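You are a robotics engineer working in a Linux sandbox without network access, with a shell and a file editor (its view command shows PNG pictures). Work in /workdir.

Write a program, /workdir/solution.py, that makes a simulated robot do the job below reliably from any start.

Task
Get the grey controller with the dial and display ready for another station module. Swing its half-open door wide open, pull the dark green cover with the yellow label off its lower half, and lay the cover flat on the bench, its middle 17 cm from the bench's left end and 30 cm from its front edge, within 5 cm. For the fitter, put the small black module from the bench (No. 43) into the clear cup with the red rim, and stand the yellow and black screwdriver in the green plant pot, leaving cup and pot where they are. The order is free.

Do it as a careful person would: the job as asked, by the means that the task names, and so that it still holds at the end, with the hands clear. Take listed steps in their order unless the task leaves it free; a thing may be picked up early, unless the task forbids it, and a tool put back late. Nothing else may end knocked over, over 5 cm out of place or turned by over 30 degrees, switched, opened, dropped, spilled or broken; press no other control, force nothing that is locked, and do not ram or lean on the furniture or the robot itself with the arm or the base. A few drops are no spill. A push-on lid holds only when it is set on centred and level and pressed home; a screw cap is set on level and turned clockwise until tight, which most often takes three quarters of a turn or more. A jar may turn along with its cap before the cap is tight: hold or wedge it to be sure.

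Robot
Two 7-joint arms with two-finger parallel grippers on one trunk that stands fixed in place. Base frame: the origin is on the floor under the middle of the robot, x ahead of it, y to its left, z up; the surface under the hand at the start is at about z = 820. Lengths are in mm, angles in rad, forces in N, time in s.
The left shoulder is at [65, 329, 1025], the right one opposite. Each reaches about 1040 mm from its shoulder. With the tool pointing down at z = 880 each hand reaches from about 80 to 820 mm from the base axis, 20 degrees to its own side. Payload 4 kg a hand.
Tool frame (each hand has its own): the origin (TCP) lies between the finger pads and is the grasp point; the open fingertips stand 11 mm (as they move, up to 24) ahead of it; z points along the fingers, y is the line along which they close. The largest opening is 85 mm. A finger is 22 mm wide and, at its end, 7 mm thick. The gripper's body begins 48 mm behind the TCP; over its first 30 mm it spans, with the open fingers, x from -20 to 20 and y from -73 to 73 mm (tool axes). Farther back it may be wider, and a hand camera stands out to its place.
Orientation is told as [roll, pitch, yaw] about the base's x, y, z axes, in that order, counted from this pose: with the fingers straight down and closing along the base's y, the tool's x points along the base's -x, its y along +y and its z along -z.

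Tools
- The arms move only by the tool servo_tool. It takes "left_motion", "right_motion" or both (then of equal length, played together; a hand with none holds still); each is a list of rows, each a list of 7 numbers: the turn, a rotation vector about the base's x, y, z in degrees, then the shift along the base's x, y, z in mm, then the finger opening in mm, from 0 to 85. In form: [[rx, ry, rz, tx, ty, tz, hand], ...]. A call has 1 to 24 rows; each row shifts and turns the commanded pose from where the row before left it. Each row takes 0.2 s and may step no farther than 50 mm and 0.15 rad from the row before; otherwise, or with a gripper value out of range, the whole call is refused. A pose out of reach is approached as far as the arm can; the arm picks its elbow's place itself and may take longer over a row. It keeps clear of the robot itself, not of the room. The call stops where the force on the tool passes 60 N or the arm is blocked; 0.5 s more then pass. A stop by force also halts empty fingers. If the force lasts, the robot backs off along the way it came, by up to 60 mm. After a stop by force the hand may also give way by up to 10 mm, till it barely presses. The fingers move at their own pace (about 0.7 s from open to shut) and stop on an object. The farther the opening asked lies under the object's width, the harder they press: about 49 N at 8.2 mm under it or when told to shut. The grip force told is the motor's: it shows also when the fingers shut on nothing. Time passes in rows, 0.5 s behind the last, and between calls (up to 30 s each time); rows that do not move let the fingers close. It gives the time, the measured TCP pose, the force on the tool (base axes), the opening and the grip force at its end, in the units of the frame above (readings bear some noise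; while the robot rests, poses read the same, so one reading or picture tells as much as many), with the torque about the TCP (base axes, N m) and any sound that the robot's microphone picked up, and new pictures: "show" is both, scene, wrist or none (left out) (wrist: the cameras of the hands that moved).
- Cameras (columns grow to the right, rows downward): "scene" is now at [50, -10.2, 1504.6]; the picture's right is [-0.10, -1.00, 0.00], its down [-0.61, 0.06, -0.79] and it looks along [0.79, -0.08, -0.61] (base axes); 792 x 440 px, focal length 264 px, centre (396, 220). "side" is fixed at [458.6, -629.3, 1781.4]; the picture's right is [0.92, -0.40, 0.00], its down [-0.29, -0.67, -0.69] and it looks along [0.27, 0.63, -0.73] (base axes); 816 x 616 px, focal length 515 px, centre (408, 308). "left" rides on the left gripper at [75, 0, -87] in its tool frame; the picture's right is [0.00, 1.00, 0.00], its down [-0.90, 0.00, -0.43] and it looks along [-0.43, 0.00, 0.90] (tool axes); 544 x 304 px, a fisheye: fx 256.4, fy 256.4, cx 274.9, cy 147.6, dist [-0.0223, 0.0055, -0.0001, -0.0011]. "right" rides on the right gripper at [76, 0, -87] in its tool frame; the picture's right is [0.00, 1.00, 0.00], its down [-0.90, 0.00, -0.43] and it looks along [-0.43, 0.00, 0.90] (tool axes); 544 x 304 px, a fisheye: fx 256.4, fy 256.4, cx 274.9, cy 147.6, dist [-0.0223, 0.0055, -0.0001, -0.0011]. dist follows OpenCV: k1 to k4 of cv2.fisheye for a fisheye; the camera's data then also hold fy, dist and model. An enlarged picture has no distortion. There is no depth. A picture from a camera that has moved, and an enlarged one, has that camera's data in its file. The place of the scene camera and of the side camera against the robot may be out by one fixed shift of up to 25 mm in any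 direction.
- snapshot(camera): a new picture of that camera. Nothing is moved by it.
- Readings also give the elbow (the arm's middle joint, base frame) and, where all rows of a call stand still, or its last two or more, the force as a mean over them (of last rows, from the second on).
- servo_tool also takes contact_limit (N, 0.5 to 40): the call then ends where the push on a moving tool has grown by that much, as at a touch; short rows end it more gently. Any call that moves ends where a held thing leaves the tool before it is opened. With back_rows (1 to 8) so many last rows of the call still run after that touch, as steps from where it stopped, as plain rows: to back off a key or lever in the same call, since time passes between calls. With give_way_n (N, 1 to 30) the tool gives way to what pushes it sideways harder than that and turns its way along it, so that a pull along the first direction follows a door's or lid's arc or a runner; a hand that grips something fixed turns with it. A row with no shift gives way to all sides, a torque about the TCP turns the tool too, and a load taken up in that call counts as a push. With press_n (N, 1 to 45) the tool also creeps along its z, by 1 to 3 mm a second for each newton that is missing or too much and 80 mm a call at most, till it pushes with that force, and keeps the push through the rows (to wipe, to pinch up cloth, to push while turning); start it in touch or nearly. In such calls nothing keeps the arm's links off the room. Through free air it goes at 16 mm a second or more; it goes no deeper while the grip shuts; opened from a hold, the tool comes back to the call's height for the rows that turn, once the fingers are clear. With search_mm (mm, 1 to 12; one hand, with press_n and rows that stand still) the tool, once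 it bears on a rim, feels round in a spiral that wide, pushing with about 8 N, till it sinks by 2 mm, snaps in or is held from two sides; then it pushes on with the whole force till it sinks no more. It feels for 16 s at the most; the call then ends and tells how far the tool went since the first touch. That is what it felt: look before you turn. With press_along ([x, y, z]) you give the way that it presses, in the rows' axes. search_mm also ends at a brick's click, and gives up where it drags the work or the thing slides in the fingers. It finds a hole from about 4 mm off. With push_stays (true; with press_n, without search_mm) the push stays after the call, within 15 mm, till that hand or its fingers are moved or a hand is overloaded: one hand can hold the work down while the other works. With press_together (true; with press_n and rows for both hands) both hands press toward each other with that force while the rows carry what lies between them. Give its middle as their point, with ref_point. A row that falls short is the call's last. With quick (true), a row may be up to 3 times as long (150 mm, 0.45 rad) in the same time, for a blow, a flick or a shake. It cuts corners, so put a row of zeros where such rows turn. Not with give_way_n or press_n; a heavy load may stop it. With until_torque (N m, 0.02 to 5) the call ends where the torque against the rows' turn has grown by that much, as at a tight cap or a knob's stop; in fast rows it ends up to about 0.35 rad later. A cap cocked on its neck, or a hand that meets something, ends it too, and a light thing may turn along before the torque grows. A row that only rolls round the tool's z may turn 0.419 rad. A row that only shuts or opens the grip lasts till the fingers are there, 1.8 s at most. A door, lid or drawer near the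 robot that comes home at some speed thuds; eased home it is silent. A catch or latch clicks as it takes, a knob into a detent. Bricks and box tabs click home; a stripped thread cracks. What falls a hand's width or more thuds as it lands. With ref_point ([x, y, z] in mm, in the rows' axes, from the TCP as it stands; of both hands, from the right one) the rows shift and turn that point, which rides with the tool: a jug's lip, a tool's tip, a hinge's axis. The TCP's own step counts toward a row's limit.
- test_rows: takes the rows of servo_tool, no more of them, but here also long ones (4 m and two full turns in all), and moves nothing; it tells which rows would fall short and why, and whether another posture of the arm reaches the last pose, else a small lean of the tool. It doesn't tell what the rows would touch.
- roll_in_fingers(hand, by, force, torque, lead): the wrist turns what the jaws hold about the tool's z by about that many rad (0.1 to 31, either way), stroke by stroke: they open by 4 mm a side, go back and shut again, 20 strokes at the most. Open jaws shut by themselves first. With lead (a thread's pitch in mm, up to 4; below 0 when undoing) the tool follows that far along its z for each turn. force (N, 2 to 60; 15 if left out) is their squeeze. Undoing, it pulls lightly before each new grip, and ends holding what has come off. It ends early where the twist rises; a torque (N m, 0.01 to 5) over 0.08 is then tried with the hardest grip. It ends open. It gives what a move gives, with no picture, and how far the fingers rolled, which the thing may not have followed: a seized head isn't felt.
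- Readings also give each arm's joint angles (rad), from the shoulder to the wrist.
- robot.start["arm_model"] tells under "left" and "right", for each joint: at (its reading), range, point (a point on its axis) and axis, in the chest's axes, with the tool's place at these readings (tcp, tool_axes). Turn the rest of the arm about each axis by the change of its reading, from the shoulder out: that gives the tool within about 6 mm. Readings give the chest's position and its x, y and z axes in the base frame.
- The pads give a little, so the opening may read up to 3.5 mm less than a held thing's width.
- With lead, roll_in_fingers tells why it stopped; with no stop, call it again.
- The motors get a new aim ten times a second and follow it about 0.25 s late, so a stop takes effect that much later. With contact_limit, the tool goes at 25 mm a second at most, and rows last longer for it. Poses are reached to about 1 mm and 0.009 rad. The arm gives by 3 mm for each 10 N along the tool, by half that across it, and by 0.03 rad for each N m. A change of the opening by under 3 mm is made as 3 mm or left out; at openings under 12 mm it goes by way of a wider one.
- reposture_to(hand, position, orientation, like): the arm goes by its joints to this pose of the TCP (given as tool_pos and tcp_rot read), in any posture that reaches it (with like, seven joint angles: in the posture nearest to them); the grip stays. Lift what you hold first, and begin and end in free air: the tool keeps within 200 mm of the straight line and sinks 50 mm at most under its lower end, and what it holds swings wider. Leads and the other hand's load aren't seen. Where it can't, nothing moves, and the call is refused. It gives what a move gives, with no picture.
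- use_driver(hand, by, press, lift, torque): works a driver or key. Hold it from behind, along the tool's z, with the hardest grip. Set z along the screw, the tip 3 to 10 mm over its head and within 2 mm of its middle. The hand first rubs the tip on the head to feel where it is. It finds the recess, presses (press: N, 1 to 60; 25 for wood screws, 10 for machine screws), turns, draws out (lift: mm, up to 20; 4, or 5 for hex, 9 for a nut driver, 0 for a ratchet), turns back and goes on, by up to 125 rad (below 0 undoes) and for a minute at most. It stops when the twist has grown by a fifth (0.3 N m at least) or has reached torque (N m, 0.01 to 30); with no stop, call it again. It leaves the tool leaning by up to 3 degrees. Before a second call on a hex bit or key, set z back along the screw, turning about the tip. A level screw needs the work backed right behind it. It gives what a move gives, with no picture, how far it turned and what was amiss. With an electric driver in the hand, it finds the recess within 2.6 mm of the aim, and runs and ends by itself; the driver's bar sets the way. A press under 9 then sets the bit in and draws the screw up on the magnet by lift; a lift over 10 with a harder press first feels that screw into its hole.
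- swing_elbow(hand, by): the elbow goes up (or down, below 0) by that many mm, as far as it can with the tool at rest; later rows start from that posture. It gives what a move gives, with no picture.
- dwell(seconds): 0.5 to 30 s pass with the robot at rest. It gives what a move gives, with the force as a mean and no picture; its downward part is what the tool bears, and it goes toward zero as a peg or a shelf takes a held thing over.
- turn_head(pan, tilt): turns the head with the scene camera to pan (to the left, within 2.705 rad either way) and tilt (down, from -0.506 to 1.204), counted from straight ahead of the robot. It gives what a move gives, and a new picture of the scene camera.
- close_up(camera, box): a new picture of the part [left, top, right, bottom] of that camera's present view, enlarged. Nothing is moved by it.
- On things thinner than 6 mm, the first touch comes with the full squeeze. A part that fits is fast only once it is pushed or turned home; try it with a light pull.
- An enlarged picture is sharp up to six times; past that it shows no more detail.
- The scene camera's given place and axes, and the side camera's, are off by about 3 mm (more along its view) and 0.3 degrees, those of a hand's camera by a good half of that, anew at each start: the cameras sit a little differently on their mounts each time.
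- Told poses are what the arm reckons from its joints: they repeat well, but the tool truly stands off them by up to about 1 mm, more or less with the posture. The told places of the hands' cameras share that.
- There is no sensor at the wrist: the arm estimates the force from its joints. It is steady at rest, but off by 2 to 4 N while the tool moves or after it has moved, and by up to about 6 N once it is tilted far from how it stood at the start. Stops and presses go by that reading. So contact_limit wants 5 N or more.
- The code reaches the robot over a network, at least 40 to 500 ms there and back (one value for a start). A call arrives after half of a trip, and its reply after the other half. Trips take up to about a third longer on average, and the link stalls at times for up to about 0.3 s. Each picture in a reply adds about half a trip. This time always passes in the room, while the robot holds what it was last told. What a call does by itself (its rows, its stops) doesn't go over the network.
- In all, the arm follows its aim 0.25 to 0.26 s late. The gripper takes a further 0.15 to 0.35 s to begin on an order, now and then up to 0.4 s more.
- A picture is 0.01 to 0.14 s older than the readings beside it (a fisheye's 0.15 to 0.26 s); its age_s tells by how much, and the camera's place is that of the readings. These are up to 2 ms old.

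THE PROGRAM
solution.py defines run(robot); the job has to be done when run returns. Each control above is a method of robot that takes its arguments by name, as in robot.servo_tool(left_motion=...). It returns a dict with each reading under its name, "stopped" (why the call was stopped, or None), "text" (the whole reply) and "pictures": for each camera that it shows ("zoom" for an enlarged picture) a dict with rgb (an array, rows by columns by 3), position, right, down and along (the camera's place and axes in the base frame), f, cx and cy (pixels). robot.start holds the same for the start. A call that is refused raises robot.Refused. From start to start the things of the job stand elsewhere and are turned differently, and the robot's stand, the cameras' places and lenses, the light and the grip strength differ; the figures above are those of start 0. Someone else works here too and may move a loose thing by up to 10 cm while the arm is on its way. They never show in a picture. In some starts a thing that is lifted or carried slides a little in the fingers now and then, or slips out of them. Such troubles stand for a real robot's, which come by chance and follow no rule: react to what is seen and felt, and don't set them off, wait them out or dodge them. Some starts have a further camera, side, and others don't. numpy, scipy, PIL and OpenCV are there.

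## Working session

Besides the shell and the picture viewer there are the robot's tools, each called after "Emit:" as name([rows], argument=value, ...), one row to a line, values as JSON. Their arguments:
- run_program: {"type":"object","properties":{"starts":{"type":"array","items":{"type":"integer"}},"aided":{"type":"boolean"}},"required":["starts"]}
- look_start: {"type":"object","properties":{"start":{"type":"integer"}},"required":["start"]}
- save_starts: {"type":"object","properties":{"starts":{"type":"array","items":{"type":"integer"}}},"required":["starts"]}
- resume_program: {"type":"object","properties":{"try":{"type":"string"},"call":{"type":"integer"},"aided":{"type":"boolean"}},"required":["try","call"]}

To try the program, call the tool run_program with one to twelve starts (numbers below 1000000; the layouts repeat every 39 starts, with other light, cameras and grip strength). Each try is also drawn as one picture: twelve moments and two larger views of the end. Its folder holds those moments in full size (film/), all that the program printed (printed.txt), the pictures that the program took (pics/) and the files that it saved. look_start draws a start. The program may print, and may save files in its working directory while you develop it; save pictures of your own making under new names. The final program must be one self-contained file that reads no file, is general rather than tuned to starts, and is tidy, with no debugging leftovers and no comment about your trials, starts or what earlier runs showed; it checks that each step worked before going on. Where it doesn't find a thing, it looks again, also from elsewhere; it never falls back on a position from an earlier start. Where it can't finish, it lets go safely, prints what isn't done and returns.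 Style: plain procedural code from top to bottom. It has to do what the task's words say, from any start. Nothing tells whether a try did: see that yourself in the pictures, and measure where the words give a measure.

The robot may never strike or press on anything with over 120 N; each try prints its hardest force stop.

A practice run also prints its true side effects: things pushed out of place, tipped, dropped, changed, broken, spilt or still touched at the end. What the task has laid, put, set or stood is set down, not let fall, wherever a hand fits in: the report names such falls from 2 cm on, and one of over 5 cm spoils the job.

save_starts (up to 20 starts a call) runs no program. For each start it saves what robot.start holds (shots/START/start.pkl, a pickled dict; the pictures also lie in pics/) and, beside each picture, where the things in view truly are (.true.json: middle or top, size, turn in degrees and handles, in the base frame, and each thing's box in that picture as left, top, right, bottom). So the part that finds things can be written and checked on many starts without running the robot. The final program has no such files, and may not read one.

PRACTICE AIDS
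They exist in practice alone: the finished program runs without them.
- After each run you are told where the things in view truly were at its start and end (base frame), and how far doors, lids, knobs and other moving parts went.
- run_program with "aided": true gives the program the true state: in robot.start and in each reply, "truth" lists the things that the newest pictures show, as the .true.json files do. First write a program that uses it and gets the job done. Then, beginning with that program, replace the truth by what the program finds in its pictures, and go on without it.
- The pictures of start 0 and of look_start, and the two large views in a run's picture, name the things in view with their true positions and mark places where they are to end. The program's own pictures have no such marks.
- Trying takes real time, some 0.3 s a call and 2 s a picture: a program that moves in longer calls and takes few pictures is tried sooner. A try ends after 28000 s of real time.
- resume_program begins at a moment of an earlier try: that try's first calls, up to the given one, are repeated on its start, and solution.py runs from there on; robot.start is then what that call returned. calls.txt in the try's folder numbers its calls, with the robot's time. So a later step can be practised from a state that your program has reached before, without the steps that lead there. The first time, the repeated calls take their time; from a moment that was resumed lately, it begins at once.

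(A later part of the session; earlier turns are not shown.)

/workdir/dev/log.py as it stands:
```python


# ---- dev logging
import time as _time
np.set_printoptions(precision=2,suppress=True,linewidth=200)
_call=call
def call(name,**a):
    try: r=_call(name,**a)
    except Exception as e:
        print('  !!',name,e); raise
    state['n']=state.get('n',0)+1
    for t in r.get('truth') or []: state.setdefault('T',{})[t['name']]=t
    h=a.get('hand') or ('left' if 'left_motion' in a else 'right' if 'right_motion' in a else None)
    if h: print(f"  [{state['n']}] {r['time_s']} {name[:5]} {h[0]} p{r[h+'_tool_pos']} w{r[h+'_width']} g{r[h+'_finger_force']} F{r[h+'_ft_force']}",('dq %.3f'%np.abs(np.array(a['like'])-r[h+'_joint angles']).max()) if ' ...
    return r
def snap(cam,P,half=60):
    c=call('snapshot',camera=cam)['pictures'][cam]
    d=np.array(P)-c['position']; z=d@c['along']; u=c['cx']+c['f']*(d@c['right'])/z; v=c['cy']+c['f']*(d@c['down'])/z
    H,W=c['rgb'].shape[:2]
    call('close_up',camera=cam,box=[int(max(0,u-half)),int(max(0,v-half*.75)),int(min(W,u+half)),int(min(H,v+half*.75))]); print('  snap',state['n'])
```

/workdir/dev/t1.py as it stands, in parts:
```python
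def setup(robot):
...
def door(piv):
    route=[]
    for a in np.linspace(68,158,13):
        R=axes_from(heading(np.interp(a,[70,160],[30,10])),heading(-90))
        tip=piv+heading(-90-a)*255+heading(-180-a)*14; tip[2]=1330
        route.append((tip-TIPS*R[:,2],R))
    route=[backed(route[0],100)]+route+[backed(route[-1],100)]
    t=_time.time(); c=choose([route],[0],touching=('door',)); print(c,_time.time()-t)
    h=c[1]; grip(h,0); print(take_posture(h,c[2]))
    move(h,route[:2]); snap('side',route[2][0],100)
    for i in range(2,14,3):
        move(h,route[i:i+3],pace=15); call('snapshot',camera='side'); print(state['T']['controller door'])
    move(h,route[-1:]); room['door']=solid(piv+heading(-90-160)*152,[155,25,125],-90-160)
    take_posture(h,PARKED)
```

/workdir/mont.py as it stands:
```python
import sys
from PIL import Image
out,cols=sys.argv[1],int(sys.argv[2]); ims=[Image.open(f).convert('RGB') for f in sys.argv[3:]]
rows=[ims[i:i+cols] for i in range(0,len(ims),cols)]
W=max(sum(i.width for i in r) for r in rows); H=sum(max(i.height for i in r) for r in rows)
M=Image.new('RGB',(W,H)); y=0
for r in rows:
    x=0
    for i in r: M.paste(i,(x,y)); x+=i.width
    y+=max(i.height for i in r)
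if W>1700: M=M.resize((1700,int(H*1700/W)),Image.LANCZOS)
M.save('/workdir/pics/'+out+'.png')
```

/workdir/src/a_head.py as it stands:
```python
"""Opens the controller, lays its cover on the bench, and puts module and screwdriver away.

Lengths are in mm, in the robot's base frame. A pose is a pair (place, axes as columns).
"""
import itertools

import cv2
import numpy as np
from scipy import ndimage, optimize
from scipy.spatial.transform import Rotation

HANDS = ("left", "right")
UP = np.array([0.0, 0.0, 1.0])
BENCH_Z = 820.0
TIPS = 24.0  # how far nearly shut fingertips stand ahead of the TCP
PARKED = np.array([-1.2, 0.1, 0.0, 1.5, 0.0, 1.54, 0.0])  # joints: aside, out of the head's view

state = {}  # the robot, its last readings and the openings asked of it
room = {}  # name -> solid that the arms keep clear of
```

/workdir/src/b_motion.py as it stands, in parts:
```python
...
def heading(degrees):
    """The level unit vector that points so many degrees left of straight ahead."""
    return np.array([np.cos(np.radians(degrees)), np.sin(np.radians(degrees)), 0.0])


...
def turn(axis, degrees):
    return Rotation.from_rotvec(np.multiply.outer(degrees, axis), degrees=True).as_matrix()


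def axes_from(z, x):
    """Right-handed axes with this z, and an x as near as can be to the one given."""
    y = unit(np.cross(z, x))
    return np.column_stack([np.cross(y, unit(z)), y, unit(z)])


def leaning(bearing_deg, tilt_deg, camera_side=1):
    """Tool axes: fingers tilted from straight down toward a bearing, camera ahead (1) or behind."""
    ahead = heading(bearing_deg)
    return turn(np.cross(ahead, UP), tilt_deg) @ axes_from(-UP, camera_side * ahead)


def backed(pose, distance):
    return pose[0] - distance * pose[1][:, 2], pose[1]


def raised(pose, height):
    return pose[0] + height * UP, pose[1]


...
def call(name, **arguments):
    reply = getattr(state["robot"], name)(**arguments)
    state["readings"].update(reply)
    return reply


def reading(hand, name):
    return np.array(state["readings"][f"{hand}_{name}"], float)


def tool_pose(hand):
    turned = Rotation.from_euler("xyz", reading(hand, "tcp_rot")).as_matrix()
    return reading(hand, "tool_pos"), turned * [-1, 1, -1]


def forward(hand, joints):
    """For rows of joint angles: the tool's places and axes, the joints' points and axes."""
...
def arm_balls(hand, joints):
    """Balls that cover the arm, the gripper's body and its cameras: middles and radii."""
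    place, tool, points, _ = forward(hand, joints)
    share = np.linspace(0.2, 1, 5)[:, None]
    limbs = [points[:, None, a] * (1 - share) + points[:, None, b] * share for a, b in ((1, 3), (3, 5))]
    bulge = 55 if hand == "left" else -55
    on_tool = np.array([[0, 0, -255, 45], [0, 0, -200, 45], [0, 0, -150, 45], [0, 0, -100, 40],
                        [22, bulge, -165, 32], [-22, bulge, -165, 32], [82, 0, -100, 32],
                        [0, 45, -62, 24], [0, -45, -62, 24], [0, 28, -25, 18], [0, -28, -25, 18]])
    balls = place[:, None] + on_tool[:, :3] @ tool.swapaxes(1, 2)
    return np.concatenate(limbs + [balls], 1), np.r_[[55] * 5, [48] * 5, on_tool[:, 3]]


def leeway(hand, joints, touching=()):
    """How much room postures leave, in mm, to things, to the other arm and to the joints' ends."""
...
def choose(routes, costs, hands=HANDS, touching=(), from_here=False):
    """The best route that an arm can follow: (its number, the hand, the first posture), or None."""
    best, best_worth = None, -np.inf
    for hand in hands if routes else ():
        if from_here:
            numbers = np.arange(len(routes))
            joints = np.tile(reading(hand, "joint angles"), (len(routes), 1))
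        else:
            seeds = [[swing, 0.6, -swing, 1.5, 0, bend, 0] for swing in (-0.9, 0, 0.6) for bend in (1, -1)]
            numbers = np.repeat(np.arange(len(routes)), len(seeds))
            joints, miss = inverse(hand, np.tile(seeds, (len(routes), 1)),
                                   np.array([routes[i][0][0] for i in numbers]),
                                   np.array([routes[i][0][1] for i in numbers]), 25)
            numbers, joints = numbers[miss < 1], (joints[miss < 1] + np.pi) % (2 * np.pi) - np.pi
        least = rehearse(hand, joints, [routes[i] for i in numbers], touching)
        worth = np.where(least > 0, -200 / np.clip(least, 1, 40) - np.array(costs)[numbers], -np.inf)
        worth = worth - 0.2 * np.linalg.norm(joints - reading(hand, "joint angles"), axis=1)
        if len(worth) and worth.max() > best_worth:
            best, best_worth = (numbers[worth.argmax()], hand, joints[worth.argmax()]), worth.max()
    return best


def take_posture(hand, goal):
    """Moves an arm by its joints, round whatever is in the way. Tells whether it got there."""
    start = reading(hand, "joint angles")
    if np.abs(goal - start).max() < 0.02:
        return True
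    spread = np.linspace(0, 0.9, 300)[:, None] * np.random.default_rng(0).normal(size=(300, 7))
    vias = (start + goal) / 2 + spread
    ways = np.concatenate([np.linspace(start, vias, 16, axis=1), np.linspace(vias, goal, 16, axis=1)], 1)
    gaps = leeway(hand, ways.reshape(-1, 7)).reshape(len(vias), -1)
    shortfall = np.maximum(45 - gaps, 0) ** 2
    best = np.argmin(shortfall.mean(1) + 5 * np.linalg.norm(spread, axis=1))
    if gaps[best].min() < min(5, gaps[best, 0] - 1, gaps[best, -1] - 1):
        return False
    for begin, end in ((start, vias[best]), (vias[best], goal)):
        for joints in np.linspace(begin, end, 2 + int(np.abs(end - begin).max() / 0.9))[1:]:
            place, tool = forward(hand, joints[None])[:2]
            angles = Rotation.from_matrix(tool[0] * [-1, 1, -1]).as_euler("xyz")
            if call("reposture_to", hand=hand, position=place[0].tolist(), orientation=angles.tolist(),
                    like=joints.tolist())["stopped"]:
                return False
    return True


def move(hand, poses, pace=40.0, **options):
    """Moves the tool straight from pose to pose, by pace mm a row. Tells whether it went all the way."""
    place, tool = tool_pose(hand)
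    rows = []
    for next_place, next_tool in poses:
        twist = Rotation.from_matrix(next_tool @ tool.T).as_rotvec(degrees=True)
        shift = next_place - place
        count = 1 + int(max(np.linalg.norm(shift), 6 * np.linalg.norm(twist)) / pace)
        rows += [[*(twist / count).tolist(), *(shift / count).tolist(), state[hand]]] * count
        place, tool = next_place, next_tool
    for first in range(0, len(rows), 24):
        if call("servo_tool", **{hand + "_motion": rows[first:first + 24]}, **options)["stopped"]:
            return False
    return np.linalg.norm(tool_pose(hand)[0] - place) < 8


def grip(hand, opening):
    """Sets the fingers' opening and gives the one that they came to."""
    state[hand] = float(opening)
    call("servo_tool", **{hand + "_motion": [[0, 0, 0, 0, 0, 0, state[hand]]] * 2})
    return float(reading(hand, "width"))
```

```bash
cd /workdir; sed -i "s/'chest','head','time'))/'chest','head','time','left joints','right joints','stopped'))/" dev/log.py; sed 's/\["[a-z]* joints allow[^"]*"//' runs/004_start0/printed.txt | cut -c1-220 | head -50; cd runs/004_start0/pics; ls *.png | tr '\n' ' '; python3 /workdir/mont.py m1 2 $(ls *zoom.png) $(ls *right.png | tail -2 | head -1)
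```

```text
  [1] 3.2 repos l p[350.1, 423.8, 1167.4] w85.1 g0.1 F[-0.9, 0.0, 0.8] dq 0.023  
  [2] 6.0 repos l p[320.1, 500.0, 1176.1] w85.1 g0.1 F[-1.8, 0.7, 0.7] dq 0.010  
  [3] 8.9 repos l p[274.1, 582.0, 1158.0] w85.1 g0.0 F[-1.2, -0.2, 1.7] dq 0.098  
  [4] 11.6 repos l p[190.0, 661.9, 1124.7] w85.1 g0.0 F[0.0, 0.0, 0.7] dq 0.059  
True 7.679318189620972
  [5] 14.7 repos r p[342.9, -424.5, 1175.3] w85.1 g0.1 F[1.6, -0.3, -0.2] dq 0.016  
  [6] 17.5 repos r p[311.6, -494.8, 1186.4] w85.1 g0.1 F[2.2, 0.3, 0.0] dq 0.019  
  [7] 20.2 repos r p[271.9, -576.3, 1164.3] w85.1 g0.2 F[2.3, -1.2, -0.3] dq 0.071  
  [8] 22.8 repos r p[190.3, -662.3, 1124.6] w85.1 g0.1 F[0.6, -1.6, 1.4] dq 0.089  
True 7.175043106079102
(np.int64(0), 'left', array([1.12, 0.91, 0.15, 0.52, 1.45, 1.57, 0.15])) 0.09202098846435547
  [10] 26.2 servo l p[190.3, 661.6, 1125.0] w0.0 g39.6 F[1.2, 0.1, 1.2]   ]
  [11] 29.5 repos l p[210.0, 575.5, 1291.3] w0.0 g38.8 F[-0.9, -0.8, -0.2] dq 0.007  
  [12] 36.1 repos l p[172.6, 598.9, 1409.5] w0.0 g39.6 F[-2.1, -3.7, -1.7] dq 2.361  
  [13] 45.6 repos l p[388.3, 475.1, 1522.9] w0.0 g39.3 F[-1.1, -2.1, -4.3] dq 0.005  
  [14] 48.8 repos l p[574.7, 217.7, 1502.1] w0.0 g39.1 F[-3.3, -1.5, -2.8] dq 0.008  
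  [15] 51.4 repos l p[626.4, -84.1, 1329.9] w0.0 g39.1 F[-1.4, -2.0, -3.1] dq 0.003  
True
  [16] 53.6 servo l p[714.0, -35.8, 1329.7] w0.0 g39.4 F[-1.2, -2.5, -3.5]   ]
  snap 18
  [19] 57.1 servo l p[699.8, 66.9, 1330.3] w0.0 g39.4 F[-1.6, -2.2, -3.0]   ]
{'name': 'controller door', 'centre': [826.0, 81.0, 1277.0], 'handles': [[672.0, 83.0, 1210.0]], 'moves': 'turns', 'axis': [0.0, 0.0, -1.0], 'pivot': [976.0, 60.0, 1280.0], 'now': 92.3, 'shut_open': [0.0, 165.0]}
  [21] 60.4 servo l p[724.8, 163.4, 1331.2] w0.0 g39.4 F[-1.5, -2.4, -2.8]   ]
{'name': 'controller door', 'centre': [845.0, 135.0, 1277.0], 'handles': [[702.0, 195.0, 1210.0]], 'moves': 'turns', 'axis': [0.0, 0.0, -1.0], 'pivot': [976.0, 60.0, 1280.0], 'now': 114.2, 'shut_open': [0.0, 165.0]}
  [23] 63.0 servo l p[784.0, 244.9, 1328.7] w0.0 g39.4 F[-1.2, -2.1, -0.8]   ]
{'name': 'controller door', 'centre': [882.0, 179.0, 1277.0], 'handles': [[772.0, 287.0, 1210.0]], 'moves': 'turns', 'axis': [0.0, 0.0, -1.0], 'pivot': [976.0, 60.0, 1280.0], 'now': 135.9, 'shut_open': [0.0, 165.0]}
  [25] 65.8 servo l p[869.4, 298.0, 1330.5] w0.0 g39.2 F[-1.1, -1.6, -2.8]   ]
{'name': 'controller door', 'centre': [933.0, 205.0, 1277.0], 'handles': [[872.0, 347.0, 1210.0]], 'moves': 'turns', 'axis': [0.0, 0.0, -1.0], 'pivot': [976.0, 60.0, 1280.0], 'now': 158.0, 'shut_open': [0.0, 165.0]}
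  [27] 67.2 servo l p[772.0, 279.2, 1329.5] w0.0 g39.3 F[-1.3, -0.8, -2.4]   ]
  [28] 70.1 repos l p[656.2, 615.4, 1321.2] w0.0 g39.5 F[-2.1, -3.1, -1.8] dq 0.016  
  [29] 72.5 repos l p[420.9, 782.7, 1238.2] w0.0 g40.1 F[-0.1, -2.0, -1.6] dq 0.060  
  [30] 75.6 repos l p[237.7, 759.4, 1148.3] w0.0 g38.9 F[-1.5, -0.4, 0.6] dq 0.054  
  [31] 78.0 repos l p[190.6, 661.9, 1124.7] w0.0 g39.6 F[-1.4, 0.0, -0.7] dq 0.022  
(np.int64(0), 'right', array([ 0.06,  0.71, -0.59,  1.48,  2.48,  0.87, -2.25]))
  [33] 80.0 servo r p[190.4, -662.2, 1124.6] w29.7 g0.1 F[-1.2, -1.3, 0.6]   ]
  [34] 83.0 repos r p[255.0, -751.3, 1117.6] w29.7 g0.1 F[-0.2, -1.7, -2.0] dq 0.037  
  [35] 85.6 repos r p[484.8, -762.5, 1162.4] w29.7 g0.1 F[3.2, 0.0, -0.2] dq 0.056  
  [36] 88.2 repos r p[757.0, -543.1, 1198.2] w29.7 g0.0 F[4.5, -1.5, 1.3] dq 0.036  
  [37] 91.6 repos r p[843.8, -130.3, 1197.3] w29.7 g0.1 F[0.8, -0.3, 1.1] dq 0.036  
  [39] 93.1 servo r p[932.9, -129.9, 1197.0] w29.7 g0.1 F[0.9, -1.1, 5.4]   ]
  [40] 94.4 servo r p[953.7, -130.0, 1197.4] w29.7 g0.1 F[3.1, 1.6, 3.5]   ]
  [41] 96.0 servo r p[953.6, -129.5, 1197.4] w5.5 g47.0 F[3.3, 2.7, 3.8]   ]
  snap 43
  [44] 98.1 servo r p[948.0, -129.2, 1197.9] w5.5 g46.9 F[2.5, 0.1, 3.5]   , 'heard: pop']
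  [45] 100.1 servo r p[941.8, -129.3, 1195.9] w5.5 g47.4 F[2.8, 0.4, 2.5]   ]
  [46] 101.3 servo r p[935.4, -129.4, 1196.6] w5.5 g47.2 F[3.2, 0.4, 3.2]   ]
  [47] 102.5 servo r p[929.7, -129.4, 1196.3] w5.5 g46.6 F[4.1, -0.1, 1.3]   ]
  snap 49
  [50] 104.9 servo r p[824.1, -130.1, 1196.5] w5.5 g47.4 F[4.0, 1.3, 2.9]   ]
{'name': 'terminal cover', 'centre': [844.0, -131.0, 1223.0], 'size': [212.0, 105.0, 18.0], 'yaw': -90.0, 'tilt': 90, 'foot_top_z': [1170.0, 1276.0], 'handles': [[841.0, -129.0, 1199.0]]}
000_left.png 000_right.png 000_scene.png 000_side.png 013_scene.png 025_side.png 026_zoom.png 029_side.png 031_side.png 034_side.png 036_side.png 044_scene.png 052_right.png 056_side.png 057_zoom.png 063_side.png 064_zoom.png 065_right.png 067_right.png 072_right.png 072_scene.png 
```

View /workdir/pics/m1.png

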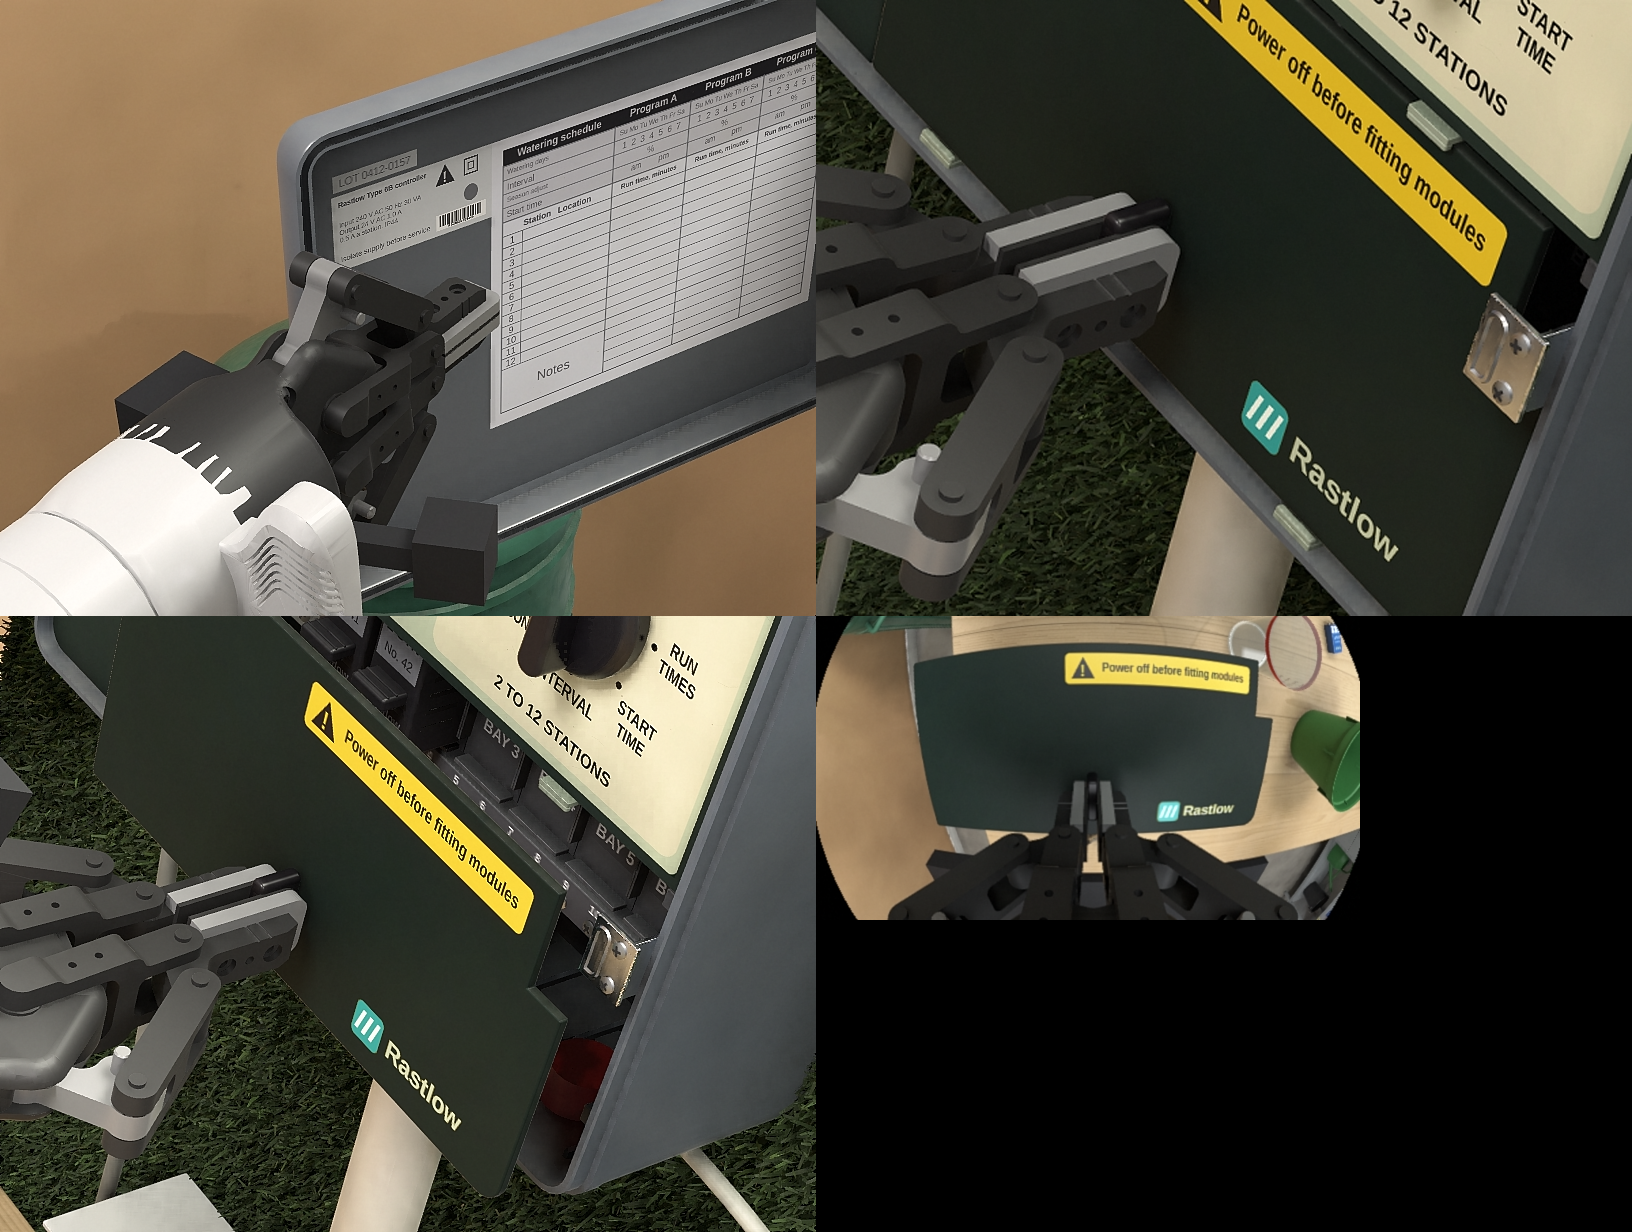

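```bash
cd /workdir
python3 - <<'E'
import re
s=open('src/b_motion.py').read()
a=s.index('def take_posture'); b=s.index('def move(')
s=s[:a]+'''def way_between(hand, start, goal):
    """Postures that lead from one to another round whatever is in the way, or None."""
    spread = np.linspace(0, 0.9, 300)[:, None] * np.random.default_rng(0).normal(size=(300, 7))
    vias = (start + goal) / 2 + spread
    ways = np.concatenate([np.linspace(start, vias, 16, axis=1), np.linspace(vias, goal, 16, axis=1)[:, 1:]], 1)
    gaps = leeway(hand, ways.reshape(-1, 7)).reshape(len(vias), -1)
    best = np.argmin((np.maximum(45 - gaps, 0) ** 2).mean(1) + 5 * np.linalg.norm(spread, axis=1))
    return ways[best] if gaps[best].min() > min(5, gaps[best, 0] - 2) else None


def one_swing(hand, way):
    """Whether a single call of reposture_to keeps to this stretch of a way."""
    places = forward(hand, way)[0]
    stray = np.linalg.norm(places - np.linspace(places[0], places[-1], len(way)), axis=1).max()
    sag = min(places[0, 2], places[-1, 2]) - places[:, 2].min()
    bent = np.abs(way - np.linspace(way[0], way[-1], len(way))).max()
    # With shoulder or wrist straight, a pose doesn't settle the posture.
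    return stray < 150 and sag < 30 and bent < 0.05 and np.abs(way[-1, [1, 5]]).min() > 0.2


def take_posture(hand, goal):
    """Moves an arm by its joints. Tells whether it got there."""
    for _ in range(3):
        way = way_between(hand, reading(hand, "joint angles"), goal)
        while way is not None and np.abs(way[0] - reading(hand, "joint angles")).max() < 0.3:
            if np.abs(way[0] - goal).max() < 0.01:
                return True
            last = max([1] + [i for i in range(1, len(way)) if one_swing(hand, way[:i + 1])])
            way = way[last:]
            place, tool = forward(hand, way[:1])[:2]
            angles = Rotation.from_matrix(tool[0] * [-1, 1, -1]).as_euler("xyz")
            if call("reposture_to", hand=hand, position=place[0].tolist(), orientation=angles.tolist(),
                    like=way[0].tolist())["stopped"]:
                return False
    return False


'''+s[b:]
s=s.replace("numbers, joints = numbers[miss < 1], (joints[miss < 1] + np.pi) % (2 * np.pi) - np.pi","""joints = (joints + np.pi) % (2 * np.pi) - np.pi
            sound = (miss < 1) & (np.abs(joints[:, [1, 5]]).min(1) > 0.25)
            numbers, joints = numbers[sound], joints[sound]""")
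s=s.replace("[82, 0, -100, 32],","[82, 0, -100, 32], [-50, 0, -125, 30],")
open('src/b_motion.py','w').write(s)
s=open('src/a_head.py').read().replace("[-1.2, 0.1, 0.0, 1.5, 0.0, 1.54, 0.0]","[-1.25, 0.3, 0.0, 1.2, 0.0, 1.5, 0.0]"); open('src/a_head.py','w').write(s)
E
cat > dev/r2.py <<'E'
def screw(T,off=0,lean=20):
    sd=T['flat screwdriver']; P=np.array(T['plastic plant pot']['centre']); d=heading(sd['yaw'])
    tip=np.array(sd['centre'])+107*d; g=tip-160*d
    routes=[];costs=[];info=[]
    for tilt,side,az,roll in itertools.product((0,20,35),(1,-1),range(-90,91,30),(0,90,-90,180)):
        R=leaning(sd['yaw'],tilt,side); hold=(g-(9-tilt*0.15)*R[:,2],R)
        A=leaning(az,90-tilt,-side)  # screwdriver straight down
        ld=heading(az+180+roll)
        R2=turn(np.cross(UP,ld),lean)@A
        foot=np.array([P[0],P[1],829])+off*ld
        put=(foot-R2@R.T@(tip-hold[0]),R2)
        routes.append([backed(hold,130),hold,raised(hold,200),raised(put,150),put,backed(put,70)]); costs.append(abs(tilt-20)/10+abs(roll)/60); info.append((tilt,side,az,roll))
    t=_time.time(); c=choose(routes,costs); print(c,info[c[0]],_time.time()-t); r=routes[c[0]]; h=c[1]
    grip(h,60); take_posture(h,c[2]); call('snapshot',camera=h)
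    move(h,r[1:2],pace=20); grip(h,0); snap('side',g,60)
    move(h,r[2:4],pace=25,show='both'); print(state['T']['flat screwdriver'])
    move(h,[raised(r[4],15)],pace=20); move(h,[raised(r[4],-12)],pace=3,contact_limit=6); snap('side',P+50*UP,80); print(state['T']['flat screwdriver'])
    grip(h,40); grip(h,60); move(h,r[5:],pace=10,show='wrist'); print(state['T']['flat screwdriver'])
    move(h,[raised(r[5],100)]); take_posture(h,PARKED); snap('scene',P+50*UP,60); print(state['T']['flat screwdriver'])
def run(robot):
    T,piv,G=setup(robot)
    for h in HANDS: take_posture(h,PARKED)
    call('turn_head',pan=0,tilt=0.75)
    door(piv)
    C=np.array(T['catch cup']['centre']); C[2]=915
    m=T['station module']; yaw=m['yaw']+90
    M=leaning(yaw,10); top=np.array(m['centre'])-9.5*M[:,2]
    routes=[];costs=[];info=[]
    for side,tilt,az,t2 in itertools.product((1,-1),(0,10,-10),range(-60,61,30),(0,8,16)):
        R=axes_from(M[:,2],side*M[:,1]); R=turn(R[:,1],tilt)@R
        hold=(top-(TIPS+1.5+abs(tilt)*.15)*R[:,2],R)
        R2=leaning(az,t2); put=(C+10*R2[:,2],R2)
        routes.append([backed(hold,100),hold,raised(hold,130),backed(put,85),put]); costs.append(abs(tilt)+t2/2); info.append((side,tilt,az,t2))
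    c=choose(routes,costs,touching=('cup',)); print(c,info[c[0]]); r=routes[c[0]]; h=c[1]
    take_posture(h,c[2]); move(h,r[2:4])
    for w in (28,22,12,6):
        grip(h,w); move(h,[backed(r[4],15)],pace=20); move(h,[backed(r[4],-45)],pace=3,contact_limit=5,show='wrist'); print('depth',w,915-tool_pose(h)[0][2]+TIPS,state['T']['catch cup']); move(h,r[3:4],pace=20)
    grip(h,22); move(h,[r[2],r[0]],show='wrist'); move(h,r[1:2],pace=10); grip(h,0); snap('side',top,40)
    move(h,r[2:4],pace=25,show='wrist'); print(state['T']['station module'])
    move(h,[r[4]],pace=15);  move(h,[backed(r[4],-45)],pace=3,contact_limit=5,show='wrist'); print(state['T']['station module']); snap('side',C,50)
    move(h,[backed(tool_pose(h),5)],pace=3); grip(h,12); move(h,r[3:4],pace=10,show='wrist'); print(state['T']['station module'])
    take_posture(h,PARKED)
    screw(T)
E
sed -i "s/; snap('side',route\[2\]\[0\],100)//; s/; call('snapshot',camera='side'); print(state\['T'\]\['controller door'\])//" dev/t1.py
cat src/a_head.py src/b_motion.py dev/log.py dev/t1.py dev/r2.py > solution.py
```

```text
(no output)
```

Emit:
run_program(starts=[5], aided=true)

```text
start 5: the program ran to its end; ended at 182 s after 78 calls; force stops 0; side effects: none; picture: runs/005_start5/film.png
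truly, at the start (base frame, mm): controller door middle [725.0, 149.0, 1277.0], turned to 80.0 degrees (shut 0.0, open 165.0); terminal cover middle [874.0, -30.0, 1224.0], turned -90.0 degrees; bench top top [565.0, -480.0, 820.0], turned -90.0 degrees; station module middle [613.0, 75.0, 837.0], turned -82.0 degrees; catch cup middle [573.0, -13.0, 868.0], turned 122.0 degrees; flat screwdriver middle [390.0, 160.0, 835.0], turned 107.0 degrees; plastic plant pot middle [451.0, -339.0, 880.0], turned 44.0 degrees; door latch middle [603.0, 134.0, 1258.0], turned to 0.0 degrees (shut 90.0, open 0.0); block battery middle [616.0, -249.0, 828.0], turned -70.0 degrees; sponge middle [330.0, -600.0, 836.0]
truly, at the end (base frame, mm): controller door middle [833.0, 305.0, 1277.0], turned to 157.9 degrees (shut 0.0, open 165.0); terminal cover middle [874.0, -30.0, 1224.0], turned -90.0 degrees; bench top top [565.0, -480.0, 820.0], turned -90.0 degrees; station module middle [569.0, -13.0, 841.0], turned -58.0 degrees; catch cup middle [572.0, -13.0, 868.0], turned 121.0 degrees; flat screwdriver middle [451.0, -301.0, 917.0], turned -84.0 degrees; plastic plant pot middle [451.0, -341.0, 880.0], turned 43.0 degrees; insulating tape middle [300.0, -800.0, 829.0], turned -90.0 degrees; sponge middle [330.0, -600.0, 836.0]; cross screwdriver middle [270.0, -1050.0, 835.0], turned -90.0 degrees; barbed elbow middle [487.0, -902.0, 831.0], turned -90.0 degrees; pipe offcut middle [500.0, -760.0, 828.0], turned -60.0 degrees; barbed tee middle [487.0, -968.0, 831.0], turned -90.0 degrees
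truly, parts that move: controller door turns from 0 (shut) to 165 (open) degrees: 80 at the start, 80 to 157.9 on the way, 157.9 at the end; door latch turns from 90 (shut) to 0 (open) degrees: 0 at the start, 0 to 0 on the way, 0 at the end; minus button slides from 0 (shut) to 2 (open) mm: -0 at the start, -0 to -0 on the way, -0 at the end; plus button slides from 0 (shut) to 2 (open) mm: -0 at the start, -0 to -0 on the way, -0 at the end; next button slides from 0 (shut) to 2 (open) mm: -0 at the start, -0 to -0 on the way, -0 at the end; controller start button slides from 0 (shut) to 2 (open) mm: -0 at the start, -0 to -0 on the way, -0 at the end; controller dial turns from 0 (shut) to 315 (open) degrees: 0 at the start, 0 to 0 on the way, 0 at the end; power switch turns from -11 (shut) to 11 (open) degrees: -11 at the start, -11 to -11 on the way, -11 at the end
0, 1.0]   
  [54] 127.6 servo l p[573.6, -11.6, 989.3] w12.0 g0.1 F[-1.1, 0.7, 0.4]   
{'name': 'station module', 'centre': [569.0, -13.0, 841.0], 'size': [22.0, 44.0, 36.0], 'yaw': -58.0, 'tilt': 10, 'foot_top_z': [820.0, 862.0]}
  [55] 131.7 repos l p[500.4, 571.2, 1090.9] w12.0 g0.0 F[-0.9, -1.7, 0.4] dq 0.005  
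  [56] 134.4 repos l p[213.1, 786.6, 1142.8] w12.0 g0.0 F[0.3, -1.1, -0.3] dq 0.035  
(np.int64(84), 'left', array([ 0.42,  0.7 , -0.62,  1.31,  0.48,  1.6 ,  0.21])) (20, -1, -90, 0) 2.553269386291504
  [57] 139.2 servo l p[213.1, 786.6, 1142.9] w59.5 g0.1 F[0.4, -1.1, -0.1]   
  [58] 144.2 repos l p[477.0, 160.6, 980.5] w59.5 g0.1 F[0.0, -2.7, 0.7] dq 0.024  
  [59] 145.9 repos l p[419.2, 64.9, 962.4] w59.5 g0.0 F[-0.8, -2.5, -1.6] dq 0.044  
  [61] 148.5 servo l p[406.0, 107.3, 841.7] w59.5 g0.3 F[0.3, -2.3, 3.2]   
  [62] 150.9 servo l p[405.0, 105.7, 845.7] w33.6 g39.7 F[-1.8, -4.2, 12.1]   
  snap 64
  [65] 157.3 servo l p[433.6, -119.4, 1089.1] w33.6 g39.3 F[-1.5, -1.1, -1.0]   
  [66] 160.5 servo l p[453.3, -277.1, 1125.1] w33.6 g39.6 F[-2.6, 1.8, -0.1]   
{'name': 'flat screwdriver', 'centre': [455.0, -306.0, 1075.0], 'size': [214.0, 34.0, 31.0], 'yaw': -86.0, 'tilt': 110, 'foot_top_z': [969.0, 1182.0], 'handles': [[453.0, -286.0, 1132.0]]}
  [67] 163.0 servo l p[450.7, -277.9, 994.9] w33.6 g39.4 F[-1.6, 1.4, 0.7]   
  [68] 165.7 servo l p[451.0, -278.1, 969.9] w33.6 g39.1 F[-1.7, 3.2, 4.0]   
  snap 70
{'name': 'flat screwdriver', 'centre': [452.0, -308.0, 921.0], 'size': [214.0, 34.0, 31.0], 'yaw': -86.0, 'tilt': 111, 'foot_top_z': [815.0, 1027.0], 'handles': [[451.0, -287.0, 977.0]]}
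  [71] 168.6 servo l p[451.1, -278.0, 969.7] w40.4 g0.1 F[-0.9, 1.6, -0.5]   
  [72] 170.1 servo l p[451.1, -277.9, 969.8] w60.4 g0.1 F[-0.9, 1.7, -0.3]   
  [73] 172.5 servo l p[450.1, -208.3, 975.9] w60.4 g0.2 F[-1.4, 0.0, -0.2]   
{'name': 'flat screwdriver', 'centre': [451.0, -301.0, 917.0], 'size': [214.0, 34.0, 31.0], 'yaw': -84.0, 'tilt': 115, 'foot_top_z': [812.0, 1021.0], 'handles': [[449.0, -276.0, 971.0]]}
  [74] 174.0 servo l p[451.9, -208.7, 1079.6] w60.4 g0.0 F[-1.4, 1.7, 0.2]   
  [75] 177.9 repos l p[622.1, 405.6, 959.6] w60.4 g0.1 F[-1.1, 0.5, -0.8] dq 0.021  
  [76] 181.1 repos l p[213.0, 787.3, 1142.8] w60.4 g0.0 F[-0.2, 0.8, 1.1] dq 0.005  
  snap 78
{'name': 'flat screwdriver', 'centre': [451.0, -301.0, 917.0], 'size': [214.0, 34.0, 31.0], 'yaw': -84.0, 'tilt': 115, 'foot_top_z': [812.0, 1021.0], 'handles': [[449.0, -276.0, 971.0]]}
```

```bash
cd /workdir; grep -v "repos.*dq 0.0" runs/005_start5/printed.txt | sed 's/stopped in row.*/TOUCH/' | cut -c1-170 | sed -n 8,50p; cd runs/005_start5/pics; ls *.png | tr '\n' ' '; python3 /workdir/mont.py m1 3 $(ls *zoom.png) $(ls *left.png | tail -n +2 | sed -n '1p;4p;5p;6p;7p;8p;11p')
```

```text
  [17] 48.0 servo l p[770.5, 398.0, 1330.5] w0.0 g32.3 F[-1.5, -1.4, 1.4]   
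  [18] 49.6 servo l p[670.6, 377.9, 1329.0] w0.0 g31.8 F[-0.8, -1.7, 1.6]   
(np.int64(0), 'left', array([ 0.26,  0.67, -0.46,  1.23,  0.43,  1.19,  0.67])) (1, 0, -60, 0)
  [24] 71.0 servo l p[572.2, -12.8, 989.3] w0.0 g32.4 F[-0.4, -3.0, 1.0]   
  [25] 73.3 servo l p[572.5, -13.6, 988.6] w28.1 g0.0 F[0.8, -2.1, 1.9]   
  [26] 74.9 servo l p[573.7, -13.4, 920.4] w28.1 g0.0 F[1.0, -2.1, 1.3]   
  [27] 77.9 servo l p[573.2, -13.7, 896.8] w28.1 g0.1 F[0.2, 0.3, 0.1]  TOUCH
depth 28 42.200000000000045 {'name': 'catch cup', 'centre': [573.0, -14.0, 867.0], 'size': [80.0, 78.0, 95.0], 'yaw': 122.0, 'tilt': 0, 'foot_top_z': [820.0, 915.0]}
  [28] 79.8 servo l p[572.7, -13.0, 990.3] w28.1 g0.0 F[-0.6, -2.1, 1.1]   
  [29] 81.4 servo l p[572.9, -12.9, 990.4] w22.1 g0.0 F[-0.6, -2.0, 1.2]   
  [30] 83.2 servo l p[573.8, -12.6, 919.0] w22.1 g0.1 F[-1.0, -0.2, 1.3]   
  [31] 86.1 servo l p[573.9, -13.3, 895.4] w22.1 g0.1 F[1.8, -0.7, 1.5]  TOUCH
depth 22 43.60000000000002 {'name': 'catch cup', 'centre': [573.0, -13.0, 868.0], 'size': [80.0, 78.0, 95.0], 'yaw': 122.0, 'tilt': 0, 'foot_top_z': [820.0, 915.0]}
  [32] 88.0 servo l p[572.1, -12.6, 989.9] w22.1 g0.1 F[-0.2, 0.6, -1.2]   
  [33] 89.5 servo l p[572.2, -12.6, 990.3] w12.0 g0.1 F[-0.4, 0.2, -1.0]   
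  [34] 91.1 servo l p[572.8, -12.4, 920.2] w12.0 g0.1 F[-1.3, -1.4, 2.3]   
  [35] 94.2 servo l p[573.8, -13.4, 894.4] w12.0 g0.1 F[-1.1, -0.7, 2.7]  TOUCH
depth 12 44.60000000000002 {'name': 'catch cup', 'centre': [572.0, -13.0, 867.0], 'size': [80.0, 78.0, 95.0], 'yaw': 122.0, 'tilt': 0, 'foot_top_z': [820.0, 915.0]}
  [36] 96.1 servo l p[571.7, -13.0, 990.5] w12.0 g0.0 F[-0.1, -0.1, 2.5]   
  [37] 97.7 servo l p[572.2, -12.6, 989.9] w6.0 g0.0 F[0.1, 0.1, 2.6]   
  [38] 99.2 servo l p[572.6, -12.6, 919.8] w6.0 g0.1 F[1.1, -0.9, 0.4]   
  [39] 102.3 servo l p[572.9, -12.7, 892.3] w6.0 g0.1 F[-1.3, -1.4, 0.8]  TOUCH
depth 6 46.700000000000045 {'name': 'catch cup', 'centre': [573.0, -13.0, 868.0], 'size': [80.0, 78.0, 95.0], 'yaw': 122.0, 'tilt': 0, 'foot_top_z': [820.0, 916.0]}
  [40] 104.2 servo l p[572.1, -13.4, 989.9] w6.0 g0.1 F[1.6, -1.3, -1.3]   
  [41] 105.8 servo l p[572.3, -13.4, 990.0] w22.1 g0.0 F[1.5, -1.3, -1.3]   
  [42] 107.5 servo l p[590.5, 72.1, 970.7] w22.1 g0.0 F[-1.6, -0.1, 0.4]   
  [43] 110.6 servo l p[606.5, 73.9, 870.2] w22.1 g0.0 F[-0.4, -0.5, 0.0]   
  [44] 112.4 servo l p[606.5, 74.0, 870.6] w4.3 g36.5 F[-0.1, -0.5, 0.1]   
  snap 46
  [47] 116.4 servo l p[573.0, -12.6, 989.5] w4.3 g36.4 F[-0.2, -0.3, -0.8]   
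{'name': 'station module', 'centre': [574.0, -12.0, 955.0], 'size': [22.0, 44.0, 36.0], 'yaw': -60.0, 'tilt': 1, 'foot_top_z': [937.0, 973.0]}
  [48] 118.7 servo l p[573.3, -13.3, 905.3] w4.3 g36.5 F[0.3, -2.6, 0.6]   
  [49] 121.1 servo l p[573.5, -14.0, 890.8] w4.3 g36.8 F[-0.6, -2.6, 2.4]  TOUCH
{'name': 'station module', 'centre': [575.0, -13.0, 854.0], 'size': [22.0, 44.0, 36.0], 'yaw': -60.0, 'tilt': 0, 'foot_top_z': [836.0, 872.0]}
  snap 51
  [52] 123.2 servo l p[573.0, -13.9, 895.9] w4.3 g36.8 F[-0.6, -2.1, 0.8]   
  [53] 124.8 servo l p[573.2, -13.6, 895.9] w12.0 g0.1 F[-0.5, -2.0, 1.0]   
  [54] 127.6 servo l p[573.6, -11.6, 989.3] w12.0 g0.1 F[-1.1, 0.7, 0.4]   
{'name': 'station module', 'centre': [569.0, -13.0, 841.0], 'size': [22.0, 44.0, 36.0], 'yaw': -58.0, 'tilt': 10, 'foot_top_z': [820.0, 862.0]}
(np.int64(84), 'left', array([ 0.42,  0.7 , -0.62,  1.31,  0.48,  1.6 ,  0.21])) (20, -1, -90, 0) 2.553269386291504
  [57] 139.2 servo l p[213.1, 786.6, 1142.9] w59.5 g0.1 F[0.4, -1.1, -0.1]   
  [61] 148.5 servo l p[406.0, 107.3, 841.7] w59.5 g0.3 F[0.3, -2.3, 3.2]   
  [62] 150.9 servo l p[405.0, 105.7, 845.7] w33.6 g39.7 F[-1.8, -4.2, 12.1]   
000_left.png 000_right.png 000_scene.png 000_side.png 006_scene.png 037_left.png 042_left.png 048_left.png 053_left.png 057_left.png 061_side.png 062_zoom.png 063_left.png 066_left.png 067_side.png 068_zoom.png 071_left.png 080_left.png 083_side.png 084_zoom.png 085_left.png 085_scene.png 086_left.png 086_scene.png 089_side.png 090_zoom.png 094_left.png 099_scene.png 100_zoom.png 
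```

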